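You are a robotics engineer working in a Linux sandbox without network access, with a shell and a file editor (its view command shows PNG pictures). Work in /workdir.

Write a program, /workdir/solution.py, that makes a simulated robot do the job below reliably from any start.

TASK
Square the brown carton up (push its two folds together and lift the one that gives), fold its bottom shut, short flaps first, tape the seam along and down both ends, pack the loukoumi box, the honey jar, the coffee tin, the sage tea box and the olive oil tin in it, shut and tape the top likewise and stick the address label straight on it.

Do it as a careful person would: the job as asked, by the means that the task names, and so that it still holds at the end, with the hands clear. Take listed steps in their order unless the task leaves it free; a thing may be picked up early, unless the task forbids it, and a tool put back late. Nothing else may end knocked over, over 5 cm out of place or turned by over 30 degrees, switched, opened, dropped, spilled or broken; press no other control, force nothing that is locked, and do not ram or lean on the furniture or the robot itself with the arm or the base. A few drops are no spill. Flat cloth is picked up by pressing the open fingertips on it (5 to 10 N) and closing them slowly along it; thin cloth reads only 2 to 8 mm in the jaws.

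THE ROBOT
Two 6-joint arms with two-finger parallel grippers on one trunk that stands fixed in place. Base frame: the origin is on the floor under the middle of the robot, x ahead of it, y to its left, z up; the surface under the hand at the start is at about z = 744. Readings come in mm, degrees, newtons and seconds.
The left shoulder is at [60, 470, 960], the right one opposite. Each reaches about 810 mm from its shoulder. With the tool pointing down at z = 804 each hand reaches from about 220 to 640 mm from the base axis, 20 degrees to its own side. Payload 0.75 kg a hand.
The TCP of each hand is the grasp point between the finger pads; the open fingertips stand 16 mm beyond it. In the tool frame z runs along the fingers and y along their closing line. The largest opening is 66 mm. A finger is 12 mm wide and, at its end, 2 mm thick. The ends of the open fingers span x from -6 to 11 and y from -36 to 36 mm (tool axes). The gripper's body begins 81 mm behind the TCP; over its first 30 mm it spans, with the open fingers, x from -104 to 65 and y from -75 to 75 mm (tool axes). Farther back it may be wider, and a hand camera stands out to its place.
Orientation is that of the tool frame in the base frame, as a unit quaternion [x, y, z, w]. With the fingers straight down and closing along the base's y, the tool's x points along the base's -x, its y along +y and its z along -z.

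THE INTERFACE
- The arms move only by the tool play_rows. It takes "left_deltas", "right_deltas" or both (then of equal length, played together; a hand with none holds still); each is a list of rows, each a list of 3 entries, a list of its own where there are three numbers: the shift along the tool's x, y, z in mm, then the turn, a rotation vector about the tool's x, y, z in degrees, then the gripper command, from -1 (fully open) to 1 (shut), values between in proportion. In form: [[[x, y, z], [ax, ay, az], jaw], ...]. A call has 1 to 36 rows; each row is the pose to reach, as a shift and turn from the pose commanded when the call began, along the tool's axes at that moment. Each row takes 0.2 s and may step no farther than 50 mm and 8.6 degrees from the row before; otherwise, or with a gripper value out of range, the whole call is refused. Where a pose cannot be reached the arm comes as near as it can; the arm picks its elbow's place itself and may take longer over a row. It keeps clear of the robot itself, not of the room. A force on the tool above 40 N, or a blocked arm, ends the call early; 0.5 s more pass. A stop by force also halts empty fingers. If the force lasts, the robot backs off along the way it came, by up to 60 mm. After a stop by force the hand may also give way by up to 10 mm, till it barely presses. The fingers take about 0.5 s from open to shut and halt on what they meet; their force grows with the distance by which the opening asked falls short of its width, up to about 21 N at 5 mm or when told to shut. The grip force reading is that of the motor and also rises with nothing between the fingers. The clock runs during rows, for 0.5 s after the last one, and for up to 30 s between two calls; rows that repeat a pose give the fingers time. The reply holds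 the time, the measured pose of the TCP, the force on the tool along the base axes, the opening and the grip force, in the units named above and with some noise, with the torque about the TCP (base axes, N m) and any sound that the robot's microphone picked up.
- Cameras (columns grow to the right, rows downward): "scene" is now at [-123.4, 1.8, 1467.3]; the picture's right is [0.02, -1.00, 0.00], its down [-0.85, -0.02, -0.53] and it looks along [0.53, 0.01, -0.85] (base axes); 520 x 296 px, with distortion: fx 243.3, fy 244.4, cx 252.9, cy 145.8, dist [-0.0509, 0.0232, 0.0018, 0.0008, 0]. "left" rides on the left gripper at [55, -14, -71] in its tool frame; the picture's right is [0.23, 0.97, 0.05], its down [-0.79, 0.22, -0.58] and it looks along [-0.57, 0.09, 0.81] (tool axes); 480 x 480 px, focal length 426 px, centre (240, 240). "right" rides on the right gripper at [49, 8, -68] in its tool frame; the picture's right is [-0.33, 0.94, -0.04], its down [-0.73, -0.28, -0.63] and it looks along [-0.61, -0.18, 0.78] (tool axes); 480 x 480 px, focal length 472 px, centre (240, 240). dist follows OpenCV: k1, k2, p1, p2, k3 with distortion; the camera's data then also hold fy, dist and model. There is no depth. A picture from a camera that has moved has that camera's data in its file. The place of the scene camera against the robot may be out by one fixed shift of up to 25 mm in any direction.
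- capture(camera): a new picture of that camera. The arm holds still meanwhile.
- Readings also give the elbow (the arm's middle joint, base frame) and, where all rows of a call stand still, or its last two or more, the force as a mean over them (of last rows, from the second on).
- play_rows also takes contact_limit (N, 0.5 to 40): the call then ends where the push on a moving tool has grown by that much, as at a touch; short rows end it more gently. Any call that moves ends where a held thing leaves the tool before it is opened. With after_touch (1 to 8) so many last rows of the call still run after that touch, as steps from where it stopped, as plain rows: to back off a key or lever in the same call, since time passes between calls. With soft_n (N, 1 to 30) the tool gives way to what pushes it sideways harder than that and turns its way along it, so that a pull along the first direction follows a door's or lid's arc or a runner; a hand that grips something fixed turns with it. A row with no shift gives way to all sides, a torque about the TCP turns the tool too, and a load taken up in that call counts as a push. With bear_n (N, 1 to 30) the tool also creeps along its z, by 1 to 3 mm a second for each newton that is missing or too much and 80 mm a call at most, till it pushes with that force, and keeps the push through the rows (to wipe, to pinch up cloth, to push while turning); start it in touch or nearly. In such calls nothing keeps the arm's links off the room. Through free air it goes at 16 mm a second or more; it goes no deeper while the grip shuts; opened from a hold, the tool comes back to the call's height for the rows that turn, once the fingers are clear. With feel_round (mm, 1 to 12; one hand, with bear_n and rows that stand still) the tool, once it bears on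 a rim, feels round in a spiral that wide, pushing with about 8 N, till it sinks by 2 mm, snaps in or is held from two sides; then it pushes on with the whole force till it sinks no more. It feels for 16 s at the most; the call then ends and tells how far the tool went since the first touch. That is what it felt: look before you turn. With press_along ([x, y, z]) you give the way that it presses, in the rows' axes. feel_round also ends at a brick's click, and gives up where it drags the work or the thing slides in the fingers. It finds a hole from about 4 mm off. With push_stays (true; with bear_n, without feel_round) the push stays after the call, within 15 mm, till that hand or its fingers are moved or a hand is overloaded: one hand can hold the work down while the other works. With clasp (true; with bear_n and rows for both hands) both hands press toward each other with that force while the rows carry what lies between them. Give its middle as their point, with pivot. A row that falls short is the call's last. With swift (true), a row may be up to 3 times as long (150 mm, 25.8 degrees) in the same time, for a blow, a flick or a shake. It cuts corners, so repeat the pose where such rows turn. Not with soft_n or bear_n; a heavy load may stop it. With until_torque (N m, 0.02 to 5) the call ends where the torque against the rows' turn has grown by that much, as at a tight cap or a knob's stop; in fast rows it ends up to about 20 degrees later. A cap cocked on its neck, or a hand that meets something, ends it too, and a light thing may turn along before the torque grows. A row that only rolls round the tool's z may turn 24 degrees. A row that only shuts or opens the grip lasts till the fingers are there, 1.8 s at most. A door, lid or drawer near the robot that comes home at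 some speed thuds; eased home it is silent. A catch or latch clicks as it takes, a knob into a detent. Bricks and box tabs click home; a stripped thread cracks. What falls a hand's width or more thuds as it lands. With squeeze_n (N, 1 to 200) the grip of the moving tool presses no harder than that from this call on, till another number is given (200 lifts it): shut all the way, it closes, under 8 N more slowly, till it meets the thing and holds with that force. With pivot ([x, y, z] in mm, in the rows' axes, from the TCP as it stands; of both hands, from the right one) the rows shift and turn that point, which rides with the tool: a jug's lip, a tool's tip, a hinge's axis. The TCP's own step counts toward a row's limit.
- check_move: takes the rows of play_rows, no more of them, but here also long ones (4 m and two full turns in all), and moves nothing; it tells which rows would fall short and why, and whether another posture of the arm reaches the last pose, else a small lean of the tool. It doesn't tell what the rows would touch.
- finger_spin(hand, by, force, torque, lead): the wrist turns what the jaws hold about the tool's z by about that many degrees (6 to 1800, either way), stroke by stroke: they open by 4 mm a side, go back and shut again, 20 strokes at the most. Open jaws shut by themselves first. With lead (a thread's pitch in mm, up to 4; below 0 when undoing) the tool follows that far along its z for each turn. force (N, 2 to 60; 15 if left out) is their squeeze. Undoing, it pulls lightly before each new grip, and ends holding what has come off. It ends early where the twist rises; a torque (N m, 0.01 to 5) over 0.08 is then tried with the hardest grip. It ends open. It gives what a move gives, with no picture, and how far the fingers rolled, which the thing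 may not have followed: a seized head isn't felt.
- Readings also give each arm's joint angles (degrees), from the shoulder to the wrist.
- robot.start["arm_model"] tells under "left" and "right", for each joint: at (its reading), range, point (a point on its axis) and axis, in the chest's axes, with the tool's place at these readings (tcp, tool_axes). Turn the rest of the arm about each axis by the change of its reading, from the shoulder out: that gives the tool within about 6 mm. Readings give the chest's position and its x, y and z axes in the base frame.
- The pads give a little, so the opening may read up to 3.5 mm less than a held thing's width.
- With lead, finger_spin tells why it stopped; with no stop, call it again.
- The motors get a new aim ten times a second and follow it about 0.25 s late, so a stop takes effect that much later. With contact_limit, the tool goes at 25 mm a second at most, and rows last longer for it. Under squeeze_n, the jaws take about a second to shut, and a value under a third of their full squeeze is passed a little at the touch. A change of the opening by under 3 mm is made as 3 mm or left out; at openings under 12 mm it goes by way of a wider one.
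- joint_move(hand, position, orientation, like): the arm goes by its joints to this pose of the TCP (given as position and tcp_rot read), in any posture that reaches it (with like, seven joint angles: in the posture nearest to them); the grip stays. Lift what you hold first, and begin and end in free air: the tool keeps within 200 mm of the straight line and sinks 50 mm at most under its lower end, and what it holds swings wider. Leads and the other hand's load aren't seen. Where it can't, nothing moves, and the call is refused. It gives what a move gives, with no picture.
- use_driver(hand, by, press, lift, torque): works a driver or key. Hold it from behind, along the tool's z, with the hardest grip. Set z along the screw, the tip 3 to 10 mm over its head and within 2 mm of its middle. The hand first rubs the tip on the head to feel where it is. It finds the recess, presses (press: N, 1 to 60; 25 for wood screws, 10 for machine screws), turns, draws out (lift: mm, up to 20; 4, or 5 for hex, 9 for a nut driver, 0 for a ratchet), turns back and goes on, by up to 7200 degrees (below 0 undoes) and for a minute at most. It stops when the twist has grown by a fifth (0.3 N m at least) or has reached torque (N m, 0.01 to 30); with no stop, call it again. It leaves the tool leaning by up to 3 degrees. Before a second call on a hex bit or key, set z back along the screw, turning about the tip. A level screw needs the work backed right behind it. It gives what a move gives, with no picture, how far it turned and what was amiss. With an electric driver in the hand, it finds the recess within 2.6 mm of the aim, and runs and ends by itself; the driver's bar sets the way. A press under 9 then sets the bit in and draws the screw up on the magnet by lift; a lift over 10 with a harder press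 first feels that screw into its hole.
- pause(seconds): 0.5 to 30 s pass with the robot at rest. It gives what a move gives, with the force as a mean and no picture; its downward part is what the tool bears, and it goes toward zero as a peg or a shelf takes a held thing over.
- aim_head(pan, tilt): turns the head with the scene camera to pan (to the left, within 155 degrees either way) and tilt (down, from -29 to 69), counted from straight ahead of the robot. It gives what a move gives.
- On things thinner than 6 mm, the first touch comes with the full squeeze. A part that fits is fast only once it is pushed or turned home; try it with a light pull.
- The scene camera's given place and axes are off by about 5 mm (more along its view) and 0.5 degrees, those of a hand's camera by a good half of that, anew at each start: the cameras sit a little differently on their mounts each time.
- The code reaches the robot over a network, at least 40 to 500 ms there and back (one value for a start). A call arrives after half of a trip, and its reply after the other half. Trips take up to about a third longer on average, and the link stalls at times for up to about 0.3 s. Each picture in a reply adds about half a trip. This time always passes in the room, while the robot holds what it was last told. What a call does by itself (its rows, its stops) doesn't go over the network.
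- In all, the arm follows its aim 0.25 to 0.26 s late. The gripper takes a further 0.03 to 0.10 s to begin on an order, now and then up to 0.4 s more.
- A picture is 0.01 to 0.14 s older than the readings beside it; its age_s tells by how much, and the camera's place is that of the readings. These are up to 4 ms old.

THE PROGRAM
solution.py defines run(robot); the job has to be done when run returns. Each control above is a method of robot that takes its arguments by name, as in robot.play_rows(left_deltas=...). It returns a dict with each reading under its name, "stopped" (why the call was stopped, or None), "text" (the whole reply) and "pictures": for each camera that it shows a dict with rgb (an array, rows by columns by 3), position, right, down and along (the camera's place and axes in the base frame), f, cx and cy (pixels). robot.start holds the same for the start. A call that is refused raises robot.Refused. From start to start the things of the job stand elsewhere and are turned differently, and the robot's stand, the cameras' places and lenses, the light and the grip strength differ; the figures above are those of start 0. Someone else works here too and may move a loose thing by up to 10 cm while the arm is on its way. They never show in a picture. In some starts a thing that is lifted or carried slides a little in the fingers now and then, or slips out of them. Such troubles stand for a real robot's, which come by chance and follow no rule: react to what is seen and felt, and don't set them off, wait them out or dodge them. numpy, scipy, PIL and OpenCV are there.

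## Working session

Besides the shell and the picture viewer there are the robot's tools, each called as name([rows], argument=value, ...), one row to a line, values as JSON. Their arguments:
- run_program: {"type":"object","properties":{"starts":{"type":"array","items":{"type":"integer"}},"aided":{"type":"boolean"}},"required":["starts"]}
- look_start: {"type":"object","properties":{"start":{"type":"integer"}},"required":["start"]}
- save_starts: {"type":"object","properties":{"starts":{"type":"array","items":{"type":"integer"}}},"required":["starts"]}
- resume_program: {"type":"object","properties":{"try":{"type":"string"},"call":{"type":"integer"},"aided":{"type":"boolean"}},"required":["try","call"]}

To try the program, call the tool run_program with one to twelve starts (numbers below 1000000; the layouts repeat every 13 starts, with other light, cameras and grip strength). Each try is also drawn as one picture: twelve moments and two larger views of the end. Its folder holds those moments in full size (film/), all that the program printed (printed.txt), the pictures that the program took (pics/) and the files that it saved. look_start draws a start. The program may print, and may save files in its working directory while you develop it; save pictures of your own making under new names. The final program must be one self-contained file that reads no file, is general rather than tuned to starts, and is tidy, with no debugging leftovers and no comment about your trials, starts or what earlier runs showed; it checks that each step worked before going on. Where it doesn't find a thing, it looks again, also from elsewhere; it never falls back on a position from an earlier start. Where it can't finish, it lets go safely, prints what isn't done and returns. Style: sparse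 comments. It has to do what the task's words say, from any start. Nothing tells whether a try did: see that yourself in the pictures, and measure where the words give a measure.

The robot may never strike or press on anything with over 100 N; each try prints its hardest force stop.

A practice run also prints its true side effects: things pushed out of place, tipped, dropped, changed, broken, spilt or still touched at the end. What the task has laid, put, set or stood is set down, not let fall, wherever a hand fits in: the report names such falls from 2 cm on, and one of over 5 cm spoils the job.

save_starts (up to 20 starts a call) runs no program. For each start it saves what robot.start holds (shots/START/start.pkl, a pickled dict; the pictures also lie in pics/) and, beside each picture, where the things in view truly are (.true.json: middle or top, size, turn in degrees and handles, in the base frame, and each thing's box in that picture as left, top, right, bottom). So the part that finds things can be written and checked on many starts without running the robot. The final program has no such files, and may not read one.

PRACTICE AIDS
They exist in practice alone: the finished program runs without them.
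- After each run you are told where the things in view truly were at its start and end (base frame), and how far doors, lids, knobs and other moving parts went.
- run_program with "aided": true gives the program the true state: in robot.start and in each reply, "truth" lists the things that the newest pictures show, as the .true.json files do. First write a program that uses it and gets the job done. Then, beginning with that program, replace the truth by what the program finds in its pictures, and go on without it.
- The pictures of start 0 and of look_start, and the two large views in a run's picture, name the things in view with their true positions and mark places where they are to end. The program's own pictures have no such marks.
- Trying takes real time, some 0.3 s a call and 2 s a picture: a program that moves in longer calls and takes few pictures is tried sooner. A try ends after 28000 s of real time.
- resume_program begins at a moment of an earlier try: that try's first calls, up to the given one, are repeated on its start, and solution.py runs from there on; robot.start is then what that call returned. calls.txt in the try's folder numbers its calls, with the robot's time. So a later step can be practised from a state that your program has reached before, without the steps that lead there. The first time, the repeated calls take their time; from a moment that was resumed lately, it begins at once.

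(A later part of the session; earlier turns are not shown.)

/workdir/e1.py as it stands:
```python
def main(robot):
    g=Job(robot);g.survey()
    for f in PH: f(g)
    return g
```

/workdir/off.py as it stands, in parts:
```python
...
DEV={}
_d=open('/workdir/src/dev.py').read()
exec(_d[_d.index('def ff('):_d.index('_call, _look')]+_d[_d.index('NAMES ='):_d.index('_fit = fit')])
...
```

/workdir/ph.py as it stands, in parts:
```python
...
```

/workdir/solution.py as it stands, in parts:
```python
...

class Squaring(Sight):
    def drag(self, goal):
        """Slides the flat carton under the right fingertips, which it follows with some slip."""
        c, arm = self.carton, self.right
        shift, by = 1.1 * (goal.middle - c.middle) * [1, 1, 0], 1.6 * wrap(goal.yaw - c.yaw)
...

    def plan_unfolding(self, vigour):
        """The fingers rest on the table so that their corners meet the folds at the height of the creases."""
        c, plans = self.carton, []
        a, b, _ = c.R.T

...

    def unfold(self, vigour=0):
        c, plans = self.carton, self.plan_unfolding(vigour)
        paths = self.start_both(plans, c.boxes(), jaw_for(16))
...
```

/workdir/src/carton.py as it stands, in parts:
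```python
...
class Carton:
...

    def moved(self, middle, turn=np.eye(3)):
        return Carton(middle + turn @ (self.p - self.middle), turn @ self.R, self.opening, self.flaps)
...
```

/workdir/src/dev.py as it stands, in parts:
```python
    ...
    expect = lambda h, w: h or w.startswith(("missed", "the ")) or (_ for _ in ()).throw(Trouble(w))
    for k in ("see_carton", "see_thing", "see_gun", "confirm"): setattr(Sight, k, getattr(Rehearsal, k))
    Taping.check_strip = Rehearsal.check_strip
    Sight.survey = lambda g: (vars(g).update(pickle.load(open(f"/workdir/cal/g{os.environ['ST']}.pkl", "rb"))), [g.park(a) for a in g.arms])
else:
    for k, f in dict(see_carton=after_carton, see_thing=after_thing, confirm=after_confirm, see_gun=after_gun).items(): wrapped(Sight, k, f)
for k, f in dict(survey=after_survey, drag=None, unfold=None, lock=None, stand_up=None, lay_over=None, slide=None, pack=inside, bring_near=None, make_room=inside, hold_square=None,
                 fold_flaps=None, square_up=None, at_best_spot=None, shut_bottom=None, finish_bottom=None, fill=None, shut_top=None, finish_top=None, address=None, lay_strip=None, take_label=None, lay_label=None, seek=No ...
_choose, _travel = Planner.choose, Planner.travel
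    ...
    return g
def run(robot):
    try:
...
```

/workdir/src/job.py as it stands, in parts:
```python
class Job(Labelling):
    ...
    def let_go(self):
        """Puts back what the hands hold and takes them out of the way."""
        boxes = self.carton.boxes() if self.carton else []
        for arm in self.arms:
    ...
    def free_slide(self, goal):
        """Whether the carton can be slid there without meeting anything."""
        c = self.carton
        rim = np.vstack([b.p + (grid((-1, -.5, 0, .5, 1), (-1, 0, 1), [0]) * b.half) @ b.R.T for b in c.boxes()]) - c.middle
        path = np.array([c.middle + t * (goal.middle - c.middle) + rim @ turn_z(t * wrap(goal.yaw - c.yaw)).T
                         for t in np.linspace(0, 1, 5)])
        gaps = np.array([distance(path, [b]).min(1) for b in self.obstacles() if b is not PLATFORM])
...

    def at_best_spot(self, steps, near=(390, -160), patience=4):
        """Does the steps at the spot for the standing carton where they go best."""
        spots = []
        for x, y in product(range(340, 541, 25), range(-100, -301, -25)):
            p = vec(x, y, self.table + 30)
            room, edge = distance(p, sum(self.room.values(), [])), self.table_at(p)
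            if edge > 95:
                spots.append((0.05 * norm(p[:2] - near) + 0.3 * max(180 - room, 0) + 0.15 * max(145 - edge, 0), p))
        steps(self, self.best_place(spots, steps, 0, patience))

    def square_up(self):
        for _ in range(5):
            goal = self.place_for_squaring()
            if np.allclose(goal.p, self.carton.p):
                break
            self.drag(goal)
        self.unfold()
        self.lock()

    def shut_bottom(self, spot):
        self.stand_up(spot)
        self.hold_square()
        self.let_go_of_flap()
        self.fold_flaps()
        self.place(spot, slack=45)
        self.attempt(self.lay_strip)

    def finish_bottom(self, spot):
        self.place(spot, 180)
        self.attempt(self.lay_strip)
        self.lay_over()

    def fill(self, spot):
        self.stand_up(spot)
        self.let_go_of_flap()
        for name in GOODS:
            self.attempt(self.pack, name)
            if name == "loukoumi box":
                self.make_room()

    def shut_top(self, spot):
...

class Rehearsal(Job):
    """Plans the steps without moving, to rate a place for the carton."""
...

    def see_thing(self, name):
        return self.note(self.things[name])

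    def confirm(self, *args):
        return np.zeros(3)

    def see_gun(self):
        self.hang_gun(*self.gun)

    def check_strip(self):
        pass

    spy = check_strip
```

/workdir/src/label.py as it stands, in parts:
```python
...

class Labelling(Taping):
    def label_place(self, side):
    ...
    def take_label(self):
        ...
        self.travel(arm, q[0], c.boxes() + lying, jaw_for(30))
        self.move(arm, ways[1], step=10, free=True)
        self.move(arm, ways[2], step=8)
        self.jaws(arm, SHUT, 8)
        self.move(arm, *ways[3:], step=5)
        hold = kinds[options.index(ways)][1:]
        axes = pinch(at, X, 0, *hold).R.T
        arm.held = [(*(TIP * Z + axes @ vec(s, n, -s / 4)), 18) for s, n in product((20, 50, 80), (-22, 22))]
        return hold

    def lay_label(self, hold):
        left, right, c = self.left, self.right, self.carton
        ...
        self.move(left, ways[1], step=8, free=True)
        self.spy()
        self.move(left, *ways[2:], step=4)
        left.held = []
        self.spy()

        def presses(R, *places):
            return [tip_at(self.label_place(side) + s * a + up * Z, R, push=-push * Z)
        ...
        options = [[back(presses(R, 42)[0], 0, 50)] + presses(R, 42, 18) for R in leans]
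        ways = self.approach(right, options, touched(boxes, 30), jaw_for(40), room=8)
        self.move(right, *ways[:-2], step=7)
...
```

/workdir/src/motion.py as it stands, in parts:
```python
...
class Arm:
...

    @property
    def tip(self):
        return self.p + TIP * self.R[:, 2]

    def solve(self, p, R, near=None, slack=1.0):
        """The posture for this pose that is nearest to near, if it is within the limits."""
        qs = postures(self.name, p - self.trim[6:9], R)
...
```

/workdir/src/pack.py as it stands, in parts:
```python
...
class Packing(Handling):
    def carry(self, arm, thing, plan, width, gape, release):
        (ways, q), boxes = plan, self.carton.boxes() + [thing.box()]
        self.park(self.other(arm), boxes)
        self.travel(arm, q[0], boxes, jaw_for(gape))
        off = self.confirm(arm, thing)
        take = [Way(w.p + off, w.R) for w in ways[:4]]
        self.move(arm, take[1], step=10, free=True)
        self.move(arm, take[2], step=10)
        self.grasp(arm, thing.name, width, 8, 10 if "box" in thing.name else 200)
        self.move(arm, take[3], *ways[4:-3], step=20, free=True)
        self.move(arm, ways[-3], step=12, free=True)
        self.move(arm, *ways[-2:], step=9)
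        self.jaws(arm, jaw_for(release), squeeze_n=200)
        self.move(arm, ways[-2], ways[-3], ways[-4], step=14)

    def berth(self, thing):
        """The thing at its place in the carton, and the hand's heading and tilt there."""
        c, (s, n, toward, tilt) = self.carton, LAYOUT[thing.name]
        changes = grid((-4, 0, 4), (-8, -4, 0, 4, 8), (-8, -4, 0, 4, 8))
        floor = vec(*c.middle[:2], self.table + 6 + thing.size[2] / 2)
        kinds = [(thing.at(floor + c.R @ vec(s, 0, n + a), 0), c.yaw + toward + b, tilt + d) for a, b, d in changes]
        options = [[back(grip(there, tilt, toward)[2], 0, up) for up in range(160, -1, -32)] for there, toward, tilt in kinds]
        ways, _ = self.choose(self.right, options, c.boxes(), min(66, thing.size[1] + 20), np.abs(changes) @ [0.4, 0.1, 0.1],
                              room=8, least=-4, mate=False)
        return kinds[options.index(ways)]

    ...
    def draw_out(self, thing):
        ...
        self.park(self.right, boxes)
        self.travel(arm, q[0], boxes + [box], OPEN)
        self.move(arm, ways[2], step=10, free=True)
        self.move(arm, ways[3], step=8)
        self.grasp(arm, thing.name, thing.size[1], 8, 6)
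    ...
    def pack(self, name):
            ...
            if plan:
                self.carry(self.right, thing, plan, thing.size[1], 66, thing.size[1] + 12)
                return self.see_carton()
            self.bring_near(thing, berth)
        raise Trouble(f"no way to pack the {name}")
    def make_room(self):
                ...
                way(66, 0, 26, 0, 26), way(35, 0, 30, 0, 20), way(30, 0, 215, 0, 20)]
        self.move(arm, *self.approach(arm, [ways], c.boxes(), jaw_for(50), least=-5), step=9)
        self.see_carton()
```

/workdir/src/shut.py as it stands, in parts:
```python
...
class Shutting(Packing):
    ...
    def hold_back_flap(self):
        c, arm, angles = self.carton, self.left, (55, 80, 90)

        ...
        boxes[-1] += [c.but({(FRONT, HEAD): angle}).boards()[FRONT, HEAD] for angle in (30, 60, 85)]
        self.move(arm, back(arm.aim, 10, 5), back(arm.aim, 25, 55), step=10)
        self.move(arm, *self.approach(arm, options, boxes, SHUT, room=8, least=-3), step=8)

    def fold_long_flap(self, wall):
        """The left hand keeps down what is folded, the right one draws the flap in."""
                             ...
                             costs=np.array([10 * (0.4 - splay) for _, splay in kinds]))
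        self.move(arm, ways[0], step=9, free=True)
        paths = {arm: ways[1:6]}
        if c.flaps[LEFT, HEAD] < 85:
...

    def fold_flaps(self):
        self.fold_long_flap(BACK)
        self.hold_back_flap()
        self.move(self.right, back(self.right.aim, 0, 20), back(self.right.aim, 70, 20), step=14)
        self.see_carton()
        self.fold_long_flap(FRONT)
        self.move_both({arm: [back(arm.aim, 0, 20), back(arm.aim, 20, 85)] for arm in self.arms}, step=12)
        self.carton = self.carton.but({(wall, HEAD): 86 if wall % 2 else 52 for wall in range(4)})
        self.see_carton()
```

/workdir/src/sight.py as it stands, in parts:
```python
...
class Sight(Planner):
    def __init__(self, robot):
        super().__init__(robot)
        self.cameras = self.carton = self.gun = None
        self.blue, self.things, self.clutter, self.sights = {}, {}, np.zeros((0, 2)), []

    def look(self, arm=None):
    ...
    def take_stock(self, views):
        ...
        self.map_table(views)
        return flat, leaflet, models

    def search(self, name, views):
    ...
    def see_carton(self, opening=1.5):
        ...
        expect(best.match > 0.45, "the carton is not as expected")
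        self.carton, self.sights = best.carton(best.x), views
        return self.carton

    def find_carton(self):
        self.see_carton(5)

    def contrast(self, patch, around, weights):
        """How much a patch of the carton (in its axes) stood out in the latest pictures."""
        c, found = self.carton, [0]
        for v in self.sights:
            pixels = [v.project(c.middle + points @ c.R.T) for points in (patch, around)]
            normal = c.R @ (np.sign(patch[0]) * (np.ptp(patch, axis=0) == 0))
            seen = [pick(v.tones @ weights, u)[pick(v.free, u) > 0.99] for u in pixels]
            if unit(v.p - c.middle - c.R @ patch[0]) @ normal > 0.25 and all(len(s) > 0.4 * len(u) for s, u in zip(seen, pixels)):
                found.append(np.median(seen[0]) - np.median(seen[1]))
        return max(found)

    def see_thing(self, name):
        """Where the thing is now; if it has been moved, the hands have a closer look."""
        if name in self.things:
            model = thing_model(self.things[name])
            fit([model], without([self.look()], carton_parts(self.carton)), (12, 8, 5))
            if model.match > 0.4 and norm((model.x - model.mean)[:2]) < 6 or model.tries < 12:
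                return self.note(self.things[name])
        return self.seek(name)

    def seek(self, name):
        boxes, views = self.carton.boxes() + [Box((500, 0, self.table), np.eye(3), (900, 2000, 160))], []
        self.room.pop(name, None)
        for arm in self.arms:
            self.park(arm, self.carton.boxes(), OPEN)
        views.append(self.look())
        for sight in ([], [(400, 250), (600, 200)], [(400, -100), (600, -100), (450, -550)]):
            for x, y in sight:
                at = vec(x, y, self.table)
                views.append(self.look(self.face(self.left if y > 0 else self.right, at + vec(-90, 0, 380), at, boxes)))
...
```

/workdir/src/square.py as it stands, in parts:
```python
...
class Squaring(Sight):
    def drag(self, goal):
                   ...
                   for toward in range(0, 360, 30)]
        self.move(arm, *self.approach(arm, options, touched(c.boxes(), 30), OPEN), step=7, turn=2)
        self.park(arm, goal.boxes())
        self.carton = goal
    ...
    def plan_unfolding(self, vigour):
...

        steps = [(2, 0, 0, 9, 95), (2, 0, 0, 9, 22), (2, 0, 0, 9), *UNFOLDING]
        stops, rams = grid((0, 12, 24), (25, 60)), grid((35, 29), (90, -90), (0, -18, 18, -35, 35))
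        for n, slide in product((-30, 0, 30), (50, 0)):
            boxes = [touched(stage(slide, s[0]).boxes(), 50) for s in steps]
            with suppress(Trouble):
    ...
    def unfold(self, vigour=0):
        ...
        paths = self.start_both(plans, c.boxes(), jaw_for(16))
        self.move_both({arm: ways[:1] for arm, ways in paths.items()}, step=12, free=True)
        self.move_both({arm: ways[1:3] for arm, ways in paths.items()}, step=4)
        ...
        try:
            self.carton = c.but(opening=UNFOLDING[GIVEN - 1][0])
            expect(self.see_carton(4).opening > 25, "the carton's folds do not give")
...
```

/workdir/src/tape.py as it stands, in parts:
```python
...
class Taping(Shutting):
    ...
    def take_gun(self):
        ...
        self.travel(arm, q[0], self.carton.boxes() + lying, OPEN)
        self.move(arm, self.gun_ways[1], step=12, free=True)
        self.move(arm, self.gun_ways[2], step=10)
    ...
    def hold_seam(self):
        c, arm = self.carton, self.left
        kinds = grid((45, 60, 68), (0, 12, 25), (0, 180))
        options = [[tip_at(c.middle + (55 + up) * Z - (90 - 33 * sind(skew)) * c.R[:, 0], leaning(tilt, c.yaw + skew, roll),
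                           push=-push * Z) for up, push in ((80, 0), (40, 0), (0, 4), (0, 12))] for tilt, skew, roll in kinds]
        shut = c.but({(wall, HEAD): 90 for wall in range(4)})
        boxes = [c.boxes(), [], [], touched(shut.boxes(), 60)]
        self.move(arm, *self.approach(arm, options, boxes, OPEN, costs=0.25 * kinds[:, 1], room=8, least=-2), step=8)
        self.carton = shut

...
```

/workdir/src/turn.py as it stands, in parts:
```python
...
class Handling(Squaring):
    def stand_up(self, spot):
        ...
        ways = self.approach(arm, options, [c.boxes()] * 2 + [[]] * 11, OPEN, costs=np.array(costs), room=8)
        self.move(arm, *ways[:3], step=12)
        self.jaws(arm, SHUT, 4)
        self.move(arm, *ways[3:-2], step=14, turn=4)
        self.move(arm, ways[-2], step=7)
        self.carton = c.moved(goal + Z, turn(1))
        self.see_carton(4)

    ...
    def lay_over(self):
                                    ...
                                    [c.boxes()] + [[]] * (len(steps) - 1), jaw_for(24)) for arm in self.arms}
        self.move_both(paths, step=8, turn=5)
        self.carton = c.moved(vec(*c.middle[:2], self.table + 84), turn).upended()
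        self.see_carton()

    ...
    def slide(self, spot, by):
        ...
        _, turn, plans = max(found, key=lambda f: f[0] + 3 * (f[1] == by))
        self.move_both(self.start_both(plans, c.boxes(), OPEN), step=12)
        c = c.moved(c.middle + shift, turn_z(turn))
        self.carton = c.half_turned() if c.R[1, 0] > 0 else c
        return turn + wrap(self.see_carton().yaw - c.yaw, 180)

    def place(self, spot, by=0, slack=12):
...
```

```bash
cd /workdir; ./lc 092 | sed -n '/lay_strip/,$p' | cut -c1-130; python3 -c "
import cv2;im=cv2.imread('runs/092_start2/film.png');cv2.imwrite('v/a.png',im[600:])"
```

```text
== 548 lay_strip 431s
 T 549 red tape gun 648 -554 777 0.83/93 err -1 5 0 tilt 0
 G 557 0 -36 236 0.55/161 true 5 -38 239
 C 561 (468 -174 800) y-95 t0 o94 H[90 90 90 90] 0.95/324 err (0 1 0) y-0.9 o2 H[0 0 0 0]
 G 565 -3 -36 238 0.43/205 true 3 -37 239
566 !! rip, rip, rip, rip, rip
 spy 567 (468 -175 800) y-94 t0 o92 H[90 90 90 90] roller s 117 z 1 o -9 lean 37 F -5 3 16 | 0 2 -4
570 !! rip
572 !! rip
573 !! rip
574 !! snap, rip
 dbg 88 137
 spy 575 (468 -175 800) y-94 t0 o92 H[90 90 90 90] roller s 137 z -66 o -6 lean 87 F -5 4 16 | -6 -2 1
577 !! snap
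 T 583 red tape gun 648 -554 777 0.81/98 err -1 5 0 tilt 0
 C 587 (467 -174 800) y-95 t0 o93 H[90 90 90 90] 0.87/554 err (0 1 0) y-0.4 o1 H[0 0 0 0]
 dbg 44 41 46 41 34
== 587 address 465 -175 778 571s
== 587 take_label 571s
 T 588 address label 546 131 823 0.90/46 err 0 2 0 tilt 0
== 593 lay_label 589s
 spy 596 (468 -175 800) y-94 t0 o92 H[90 90 90 nan] tips -12 -135 -38 | 224 -135 -8 F 0 -1 4 | 9 0 -2
 spy 598 (467 -175 800) y-94 t0 o92 H[90 90 90 nan] tips -40 -63 -35 | 224 -135 -8 F 0 0 3 | 8 1 -3
 spy 601 (468 -175 800) y-94 t0 o92 H[90 90 90 nan] tips -40 -62 -35 | 18 -55 -36 F -1 -1 4 | -1 -2 17
 spy 603 (468 -174 800) y-94 t0 o92 H[90 90 90 90] tips -115 -176 -59 | 18 -55 -36 F 9 -10 -4 | -1 -2 16
 spy 608 (468 -174 800) y-94 t0 o92 H[90 90 90 90] tips -116 -175 -59 | 52 -136 -35 F 8 -8 -4 | 1 -1 -6
== 608 end 666s
```

View /workdir/v/a.png

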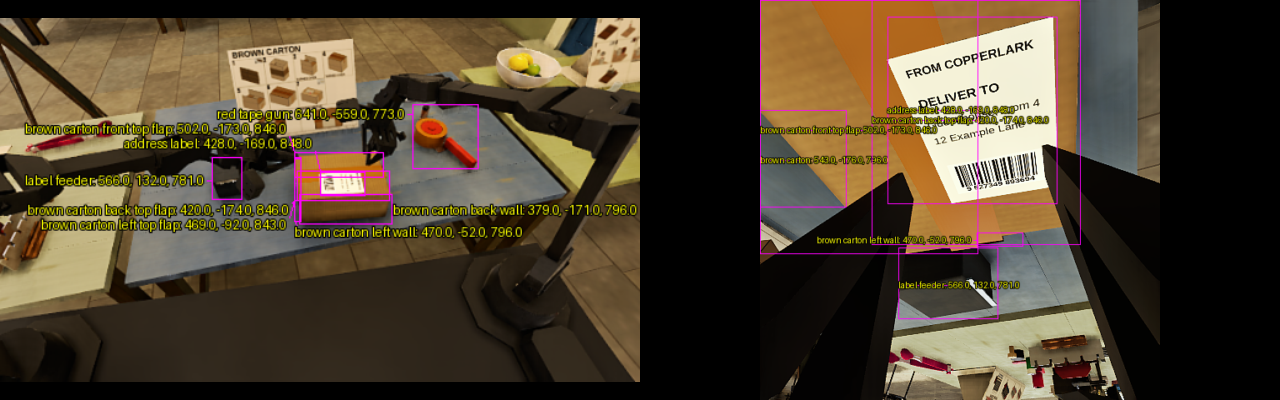

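```bash
cd /workdir && python3 pick.py 092 4 0.7 588 596 598 608
```

```text
(no output)
```

View /workdir/v/a.png

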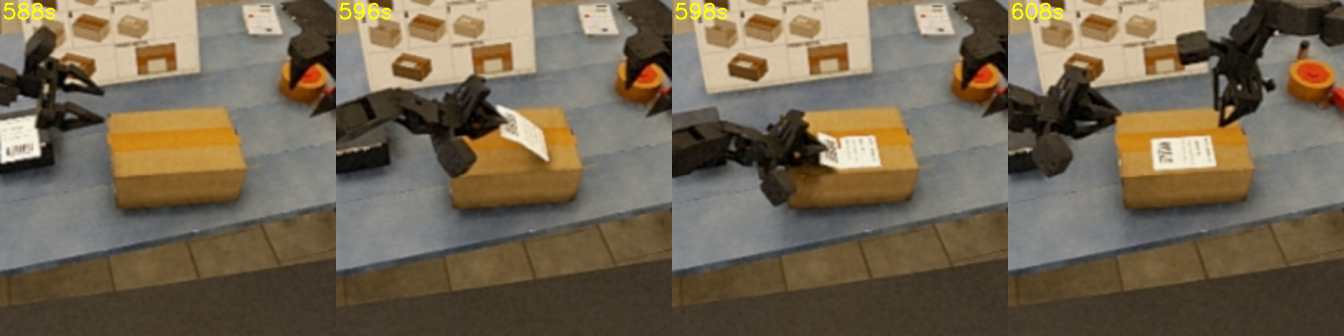

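```bash
cd /workdir && cp -r src src_092 && python3 - <<'E'
from ed import *
# ---- sight
sub('sight','''        self.cameras = self.carton = self.gun = None
        self.blue, self.things, self.clutter, self.sights = {}, {}, np.zeros((0, 2)), []
''','''        self.cameras = self.carton = self.gun = self.label = None
        self.blue, self.things, self.moved, self.clutter = {}, {}, set(), np.zeros((0, 2))
        self.sights, self.guesses = [], []
''')
sub('sight','''        return flat, leaflet, models
''','''        return flat, leaflet, models  # DEV
''')
sub('sight','''self.carton, self.sights = best.carton(best.x), views''','''self.carton, self.sights, self.guesses = best.carton(best.x), views, []''')
put('sight','''
    def find_carton(self):
        """After a mishap: which of the states that the carton may be in it is in, and where."""
        guesses, found = [self.carton, *self.guesses], []
        at, boxes = vec(*self.carton.middle[:2], self.table + 60), [Box((450, -170, self.table), np.eye(3), (440, 500, 540))]
        hands = [self.look(self.face(arm, at + vec(-70, 250 * arm.side, 330), at, boxes)) for arm in self.arms]
        for arm in self.arms:
            self.park(arm, boxes)
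        views, span = without([self.look(), *hands], self.others()), range(-140, 141, 14)
        for c in guesses:
            flaps = [0.1 if c.opening < 10 or min(c.flaps[w, HEAD] for w in range(4)) > 89.5 else 8] * 4
            model = find(carton_model(c, 0.1 + 4 * (c.opening > 10), flaps), views, span, span, range(-40, 41, 10))
            found.append((model.match, model.carton(model.x)))
        match, carton = max(found, key=lambda f: f[0])
        expect(match > 0.45, "the carton is not as expected")
        self.carton, self.guesses = carton, []

    def check_carton(self):
        """Makes sure that nobody has moved the carton, and keeps track of the other things."""
        c, view = self.carton, self.look()
        model = carton_model(c, 0.5, [0.1 + abs(c.flaps[wall, HEAD]) / 20 for wall in range(4)])
        fit([model], without([view], self.others()), (20, 14, 10, 7, 5))
        self.debug("still", 100 * model.match, model.tries, model.x[:3])  # DEV
        expect(model.match > 0.3 and norm(model.x[:3] * [1, 1, 2]) < 10 or model.tries < 40, "the carton has moved")
        views = without([view], carton_parts(c))
        for name in self.things.keys() & self.room.keys():
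            if not self.in_place(name, views):
                model = self.search(name, without(views, self.others(name)))
                self.debug("lost", name, 100 * model.match, model.x[:3], self.things[name].p)  # DEV
                if model.match > 0.5 and 10 < norm(model.x[:2] - self.things[name].p[:2]) < 130:
                    self.moved.add(self.note(model.thing(model.x)).name)
''')
put('sight','''
    def see_thing(self, name):
        """Where the thing is now; if it has been moved, the hands have a closer look."""
        if name in self.things.keys() - self.moved and self.in_place(name, without([self.look()], carton_parts(self.carton))):
            return self.note(self.things[name])
        self.moved.discard(name)
        return self.seek(name)

    def in_place(self, name, views):
        """False only where the pictures show that it is not."""
        model = thing_model(self.things[name])
        fit([model], views, (12, 8, 5))
        return model.match > 0.35 and norm((model.x - model.mean)[:2]) < 6 or model.tries < 14

    def check_thing(self, name):
        views = without(self.glance(self.things[name].p, 0), carton_parts(self.carton))
        expect(self.in_place(name, views), f"the {name} has moved")
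''')
# ---- square
sub('square','''        self.move(arm, *self.approach(arm, options, touched(c.boxes(), 30), OPEN), step=7, turn=2)
''','''        ways = self.approach(arm, options, touched(c.boxes(), 30), OPEN)
        self.check_carton()
        self.move(arm, *ways, step=7, turn=2)
''')
sub('square','''        steps = [(2, 0, 0, 9, 95), (2, 0, 0, 9, 22), (2, 0, 0, 9), *UNFOLDING]
''','''        steps = [(2, 0, 0, 9, 95), (2, 0, 0, 9, 22), (2, 0, 0, 9), *UNFOLDING]
        if c.opening > 10:
            steps = [(max(opening, c.opening), 0, min(push, 5), *rest) for opening, _, push, *rest in steps]
''')
sub('square','''        self.move_both({arm: ways[:1] for''','''        self.check_carton()
        self.move_both({arm: ways[:1] for''')
sub('square','''c.but(opening=UNFOLDING[GIVEN - 1][0])''','''c.but(opening=max(c.opening, UNFOLDING[GIVEN - 1][0]))''')
sub('square','''        self.see_carton(5)
''','''        expect(self.see_carton(5).opening > 68, "the carton does not stay square")
''')
# ---- turn
sub('turn','''        self.move(arm, *ways[:3], step=12)
''','''        self.check_carton()
        self.move(arm, *ways[:3], step=12)
''')
sub('turn','''        self.move(arm, *ways[3:-2], step=14, turn=4)
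        self.move(arm, ways[-2], step=7)
        self.carton = c.moved(goal + Z, turn(1))
''','''        self.carton, self.guesses = c.moved(goal + Z, turn(1)), [c]
        self.move(arm, *ways[3:-2], step=14, turn=4)
        self.move(arm, ways[-2], step=7)
''')
sub('turn','''        self.move_both(paths, step=8, turn=5)
        self.carton = c.moved(vec(*c.middle[:2], self.table + 84), turn).upended()
''','''        self.check_carton()
        self.carton, self.guesses = c.moved(vec(*c.middle[:2], self.table + 84), turn).upended(), [c]
        self.move_both(paths, step=8, turn=5)
''')
sub('turn','''        self.move_both(self.start_both(plans, c.boxes(), OPEN), step=12)
        c = c.moved(c.middle + shift, turn_z(turn))
        self.carton = c.half_turned() if c.R[1, 0] > 0 else c
        return turn + wrap(self.see_carton().yaw - c.yaw, 180)
''','''        paths = self.start_both(plans, c.boxes(), OPEN)
        self.check_carton()
        self.carton, self.guesses = c.moved(c.middle + shift, turn_z(turn)), [c]
        self.move_both(paths, step=12)
        self.see_carton()
''')
sub('turn','''        c = self.carton
        shift = vec(*(spot - c.middle)[:2], 0)
        found = []
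''','''        c, found = self.carton, []
        shift = vec(*(spot - c.middle)[:2], 0)
''')
put('turn','''
    def place(self, spot, slack=12):
        """Brings the standing carton to the spot, its front wall toward the robot."""
        for _ in range(9 + int(self.leeway)):
            by = wrap(FACING - self.carton.yaw - 60) + 60
            if abs(by) < 2 + slack / 6 and norm((spot - self.carton.middle)[:2]) < slack:
                return
            self.slide(spot, by)
        raise Trouble("the carton does not get to its place")
''')
sub('carton','''    @property
    def across''','''    @property
    def lying(self):
        return abs(self.R[2, 1]) < 0.5

    @property
    def across''')
# ---- pack
put('pack','''
    def carry(self, arm, thing, plan, width, gape, release):
        (ways, q), boxes = plan, self.carton.boxes() + [thing.box()]
        self.park(self.other(arm), boxes)
        self.travel(arm, q[0], boxes, jaw_for(gape))
        self.check_carton()
        off = self.confirm(arm, thing)
        ways = [Way(w.p + off, w.R) for w in ways[:4]] + ways[4:]
        self.move(arm, ways[1], step=10, free=True)
        self.move(arm, ways[2], step=10)
        self.grasp(arm, thing.name, width, 8, 10 if "box" in thing.name else 200)
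        try:
            self.move(arm, *ways[3:-3], step=20, free=True)
            self.move(arm, ways[-3], step=12, free=True)
            self.move(arm, *ways[-2:], step=9)
            expect(arm.width > width - 9, f"the {thing.name} has slipped out")
            expect(arm.p[2] < arm.aim.p[2] + 14, f"the {thing.name} does not go down")
        except Trouble:
            if arm.width > width - 9:
                k = min(range(3, len(ways) - 3), key=lambda k: norm(ways[k].p - arm.p))
                self.move(arm, *ways[k:1:-1], step=12)
            raise
        self.jaws(arm, jaw_for(release), squeeze_n=200)
        self.move(arm, ways[-2], ways[-3], ways[-4], step=14)
''')
sub('pack','''                self.carry(self.right, thing, plan, thing.size[1], 66, thing.size[1] + 12)
                return self.see_carton()
''','''                return self.carry(self.right, thing, plan, thing.size[1], 66, thing.size[1] + 12)
''')
sub('pack','''        self.travel(arm, q[0], boxes + [box], OPEN)
''','''        self.travel(arm, q[0], boxes + [box], OPEN)
        self.check_thing(thing.name)
''')
sub('pack','''least=-5), step=9)
        self.see_carton()
''','''least=-5), step=9)
''')
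# ---- shut
sub('shut','''        self.move(arm, back(arm.aim, 10, 5), back(arm.aim, 25, 55), step=10)
''','')
sub('shut','c, arm, angles = self.carton, self.left, (55, 80, 90)','''c, arm = self.carton, self.left
        angles = np.interp((0, 0.7, 1), (0, 1), (c.flaps[BACK, HEAD] - 35, 90))''')
sub('shut','''room=8, least=-3), step=8)
''','''room=8, least=-3), step=8)
        self.carton = c.but({(wall, HEAD): 90 for wall in (LEFT, RIGHT, BACK)})
''')
sub('shut','''        self.move(arm, ways[0], step=9, free=True)
''','''        self.check_carton()
        self.move(arm, ways[0], step=9, free=True)
''')
put('shut','''
    def fold_flaps(self):
        left, right = self.arms
        if self.carton.flaps[BACK, HEAD] < 30:
            self.fold_long_flap(BACK)
            self.move(left, back(left.aim, 10, 5), back(left.aim, 25, 55), step=10)
            self.hold_back_flap()
            self.move(right, back(right.aim, 0, 20), back(right.aim, 70, 20), step=14)
        else:
            self.hold_back_flap()
        self.see_carton()
        self.fold_long_flap(FRONT)
        self.move_both({arm: [back(arm.aim, 0, 20), back(arm.aim, 20, 85)] for arm in self.arms}, step=12)
        self.carton = self.carton.folded(52, 86, 52)
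        flaps = self.see_carton().flaps
        expect(all(flaps[wall, HEAD] > (33, 62)[wall % 2] for wall in range(4)), "the flaps are not all folded in")
''')
sub('carton','''    def moved(self''','''    def folded(self, front, short, rear):
        return self.but({(wall, HEAD): angle for wall, angle in enumerate((front, short, rear, short))})

    def moved(self''')
# ---- tape
sub('tape','shut = c.but({(wall, HEAD): 90 for wall in range(4)})','shut = c.folded(90, 90, 90)')
sub('tape','''        self.move(arm, *self.approach(arm, options, boxes, OPEN, costs=0.25 * kinds[:, 1], room=8, least=-2), step=8)
''','''        ways = self.approach(arm, options, boxes, OPEN, costs=0.25 * kinds[:, 1], room=8, least=-2)
        self.check_carton()
        self.move(arm, *ways, step=8)
''')
sub('tape','''        self.move(arm, self.gun_ways[1], step=12''','''        self.check_thing(GUN)
        self.move(arm, self.gun_ways[1], step=12''')
# ---- label
sub('label','''class Labelling''','''def label_model(at, yaw, slope, loose):
    """at is the place at which the fingertips hold it."""
    def shape(x):
        R = turn_z(x[2]) @ turn_y(x[3])
        return [corners(vec(*x[:2], at[2]) + 40 * R[:, 0], R, (114, 76, 0.2))]

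    return Model(shape, [*at[:2], yaw, slope], [8, 8, 10, loose], "white", "glare")


class Labelling''')
sub('label','''        self.move(arm, ways[1], step=10, free=True)
''','''        self.check_thing(LABEL)
        self.move(arm, ways[1], step=10, free=True)
''')
sub('label','''        hold = kinds[options.index(ways)][1:]
        axes = pinch(at, X, 0, *hold).R.T
        arm.held = [(*(TIP * Z + axes @ vec(s, n, -s / 4)), 18) for s, n in product((20, 50, 80), (-22, 22))]
        return hold
''','''        self.label = kinds[options.index(ways)][1:]

    def see_label(self, at, slope, loose):
        """By how much the label lies off this place, and off the carton's length."""
        model = label_model(at, self.carton.yaw, slope, loose)
        fit([model], [self.look(), self.look(self.right)], (24, 18, 12, 8, 5, 4))
        self.debug("label", 100 * model.match, model.tries, model.x - model.mean)  # DEV
        if model.match < 0.25:
            self.label = None
            raise Trouble("the label is not where it should be")
        return vec(*model.x[:2], at[2]) - at, model.x[2] - self.carton.yaw

    def watch_label(self, side):
        at = self.label_place(side)
        self.face(self.right, at + 130 * self.carton.R[:, 0] + 240 * Z, at, self.carton.boxes())

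    def bring_label(self):
        """Holds the label over its place; gives the path that lays it down straight, and the side of the seam."""
        arm, c = self.left, self.see_carton()
        ways, q, side = self.plan_laying(self.label)
        axes = pinch(c.p, X, 0, *self.label).R.T
        arm.held = [(*(TIP * Z + axes @ vec(s, n, -s / 4)), 18) for s, n in product((20, 50, 80), (-22, 22))]
        self.travel(arm, q[0], c.boxes(), pace=0.6)
        self.watch_label(side)
        self.check_carton()
        self.move(arm, ways[1], step=8, free=True)
        arm.held = []
        off, askew = self.see_label(arm.tip, 35, 10)
        return [tip_at(w.p + TIP * w.R[:, 2] - off, turn_z(-askew) @ w.R) for w in ways[1:]], side
''')
s=open('src/label.py').read()
a=s.index('    def lay_label');b=s.index('        def presses')
s=s[:a]+'''    def lay_label(self):
        if not self.label:
            self.take_label()
        ways, side = self.bring_label()
        left, right, c, a = self.left, self.right, self.carton, self.carton.R[:, 0]
        self.move(left, *ways, step=4)

'''+s[b:]
s=s.replace('touched(boxes, 30), jaw_for(40)','touched(c.boxes(), 30), jaw_for(40)').replace('''step=7)
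        self.spy()
        self.move(left, *[back''','''step=7)
        self.label = None
        self.move(left, *[back''').replace('        self.spy()\n','')
s=s.rstrip('\n')+'''
        return side

    def check_label(self, side):
        self.watch_label(side)
        off, askew = self.see_label(self.label_place(side) - 40 * self.carton.R[:, 0], 0, 0.1)
        expect(norm(off) < 25 and abs(askew) < 8, "the label is not straight")
'''
open('src/label.py','w').write(s)
E
python3 - <<'E'
s=open('/workdir/src/job.py').read()
a=s.index('    def at_best_spot');b=s.index('class Rehearsal')
s=s[:a]+'''    def at_best_spot(self, steps, near=(390, -160), patience=4):
        """Does the steps at the spot for the standing carton where they go best."""
        spots = []
        for x, y in product(range(340, 541, 25), range(-100, -301, -25)):
            p = vec(x, y, self.table + 30)
            room, edge = distance(p, sum(self.room.values(), [])), self.table_at(p)
            if edge > 95:
                spots.append((0.05 * norm(p[:2] - near) + 0.3 * max(180 - room, 0) + 0.15 * max(145 - edge, 0), p))
        return steps(self, self.best_place(spots, steps, 0, patience))

    def square_up(self):
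        for _ in range(5 * (self.carton.opening < 10)):
            goal = self.place_for_squaring()
            if np.allclose(goal.p, self.carton.p):
                break
            self.drag(goal)
        if self.carton.opening < 68:
            self.unfold(4 * self.failures)
            self.lock()

    def fold_bottom(self, spot):
        if self.carton.lying:
            self.stand_up(spot)
            self.hold_square()
            self.let_go_of_flap()
            self.fold_flaps()
        self.fold_top(spot)

    def fold_top(self, spot):
        if self.carton.flaps[FRONT, HEAD] < 30:
            self.place(spot)
            self.fold_flaps()

    def first_strip(self, spot):
        self.place(spot, 35)
        self.lay_strip()

    def second_strip(self, spot):
        self.place(spot)
        self.lay_strip()

    def turn_over(self, spot):
        if self.carton.stand > 100:
            self.place(spot, 35)
            self.lay_over()

    def open_up(self, spot):
        if self.carton.lying:
            self.stand_up(spot)
            self.let_go_of_flap()
        self.place(spot, 25)

    def address(self, spot):
        if not self.label:
            self.place(spot, 25)
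        return self.lay_label()


'''+s[b:]
open('/workdir/src/job.py','w').write(s)
E
```

```text
(no output)
```

```bash
cd /workdir && python3 - <<'E'
from ed import *
s=open('/workdir/src/job.py').read()
a=s.index('    def fold_bottom');b=s.index('class Rehearsal')
s=s[:a]+'''    def fold(self, spot):
        if self.carton.lying:
            self.stand_up(spot)
            self.hold_square()
            self.let_go_of_flap()
        else:
            self.place(spot)
        if self.carton.flaps[FRONT, HEAD] < 30:
            self.fold_flaps()
        expect(all(self.carton.flaps[wall, HEAD] > (30, 60)[wall % 2] for wall in range(4)), "the flaps are not all folded in")

    def tape(self, spot, slack):
        self.place(spot, slack)
        self.lay_strip()

    def turn_over(self, spot):
        if self.carton.stand > 100:
            self.place(spot, 35)
            self.lay_over()

    def set_upright(self, spot):
        if self.carton.lying:
            self.stand_up(spot)
            self.let_go_of_flap()
        self.place(spot, 30)

    def pack_at(self, spot, name):
        self.place(spot, 30)
        self.pack(name)

    def shut(self, spot):
        self.attempt(self.fold, spot)
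        self.attempt(self.tape, spot, 30)

    def tape_other_end(self, spot):
        self.carton = self.carton.half_turned()
        self.attempt(self.tape, spot, 12)
        self.attempt(self.turn_over, spot)

    def fill(self, spot):
        self.attempt(self.set_upright, spot)
        for name in GOODS:
            self.attempt(self.pack_at, spot, name)
            if name == "loukoumi box":
                self.attempt(self.make_room)

    def address(self, spot):
        self.attempt(self.place, spot)
        self.check_label(self.attempt(self.lay_label))


'''+s[b:]
s=s.replace('self.unfold(4 * self.failures)','self.unfold()').replace('tries=3','tries=4')
a=s.index('    def check_strip')
s=s[:a]+'''    def see_label(self, *args):
        return np.zeros(3), 0.0

    def check_carton(self, *args):
        pass

    check_thing = check_strip = check_carton
    spy = check_strip  # DEV


STEPS = {"finding the things": Job.survey,
         "squaring the carton up": lambda job: job.attempt(job.square_up),
         "shutting and taping its bottom": lambda job: job.at_best_spot(Job.shut),
         "taping the bottom's other end": lambda job: job.at_best_spot(Job.tape_other_end),
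         "packing": lambda job: job.at_best_spot(Job.fill, (420, -230), 1),
         "shutting and taping its top": lambda job: job.at_best_spot(Job.shut),
         "taping the top's other end": lambda job: job.at_best_spot(Job.tape_other_end),
         "sticking the label on straight": lambda job: job.at_best_spot(Job.address, job.carton.middle[:2])}


def run(robot):
    job, to_do = Job(robot), list(STEPS)
    try:
        while to_do:
            STEPS[to_do[0]](job)
            del to_do[0]
    except Trouble as why:
        print(f"Stopped, as {why}. Not done: {', '.join(to_do)}.")
        job.label = None
    with suppress(Trouble):
        job.let_go()
'''
s=s.replace("boxes = self.carton.boxes() if self.carton else []","boxes = [box for c in self.carton_states() for box in c.boxes()]")
open('/workdir/src/job.py','w').write(s)
sub('shut','''        flaps = self.see_carton().flaps
        expect(all(flaps[wall, HEAD] > (33, 62)[wall % 2] for wall in range(4)), "the flaps are not all folded in")
''','''        self.see_carton()
''')
sub('square','def plan_unfolding(self, vigour)','def plan_unfolding(self)')
sub('square','c, plans = self.carton, []','c, plans, vigour = self.carton, [], self.vigour')
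sub('square','def unfold(self, vigour=0)','def unfold(self)')
sub('square','self.plan_unfolding(vigour)','self.plan_unfolding()')
sub('square','            self.carton = c\n','            self.carton, self.vigour = c, self.vigour + 4\n')
sub('square','class Squaring(Sight):\n','class Squaring(Sight):\n    vigour = 0\n\n')
sub('sight','    def find_carton(self):','''    def carton_states(self):
        """The states that the carton may be in once it is let go."""
        states = [c for c in (self.carton, *self.guesses) if c]
        for c in states[:1]:
            if not c.lying:
                states += [c.folded(*flaps) for flaps in ((0, 50, 0), (0, 86, 52), (52, 86, 52))]
            elif c.stand > 100:
                states += [c.but(opening=2.7), c.but(opening=33), c.but({(LEFT, HEAD): 36}, 81)]
        return states

    def find_carton(self):''')
sub('sight','''        guesses, found = [self.carton, *self.guesses], []
''','''        found = []
''')
sub('sight','for c in guesses:','for c in self.carton_states():')
s=open('/workdir/src/dev.py').read()
s=s.replace('shut_bottom=None, finish_bottom=None, fill=None, shut_top=None, finish_top=None,','shut=None, tape_other_end=None, fill=None,')
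s=s.replace('"see_gun", "confirm"): setattr','"see_gun", "confirm", "check_carton", "check_thing"): setattr').replace('Taping.check_strip = Rehearsal.check_strip','Taping.check_strip = Rehearsal.check_strip; Labelling.see_label = Rehearsal.see_label; Sight.find_carton = Rehearsal.see_carton')
s=s.replace('dict(see_carton=after_carton,','dict(see_carton=after_carton, find_carton=after_carton,')
s=s.replace('def run(robot):','print = lambda *a, _p=print, **k: _p(*a, **k) if k else log(DEV["n"], "  PRINT", *a)\ndef run(robot):')
open('/workdir/src/dev.py','w').write(s)
E
echo 'PH=list(STEPS.values())[1:]+[Job.let_go]' > ph.py
cat > mkf <<'E'
#!/bin/bash
cd /workdir; cat src/{kin,calib,motion,plan,carton,fit,sight,square,turn,pack,shut,tape,label,job}.py | grep -v -e '# DEV' -e '^ *self.spy()' -e '^ *self.debug(' > solution.py; python3 -m py_compile solution.py; wc -l solution.py
E
chmod +x mkf; ./mk e1.py && (python3 dry.py 0 & python3 dry.py 7; wait); grep -c PRINT /tmp/dry[07]/log.txt
```

```text
0 == 331 end 89s
7 == 318 end 91s
/tmp/dry0/log.txt:0
/tmp/dry7/log.txt:0
```

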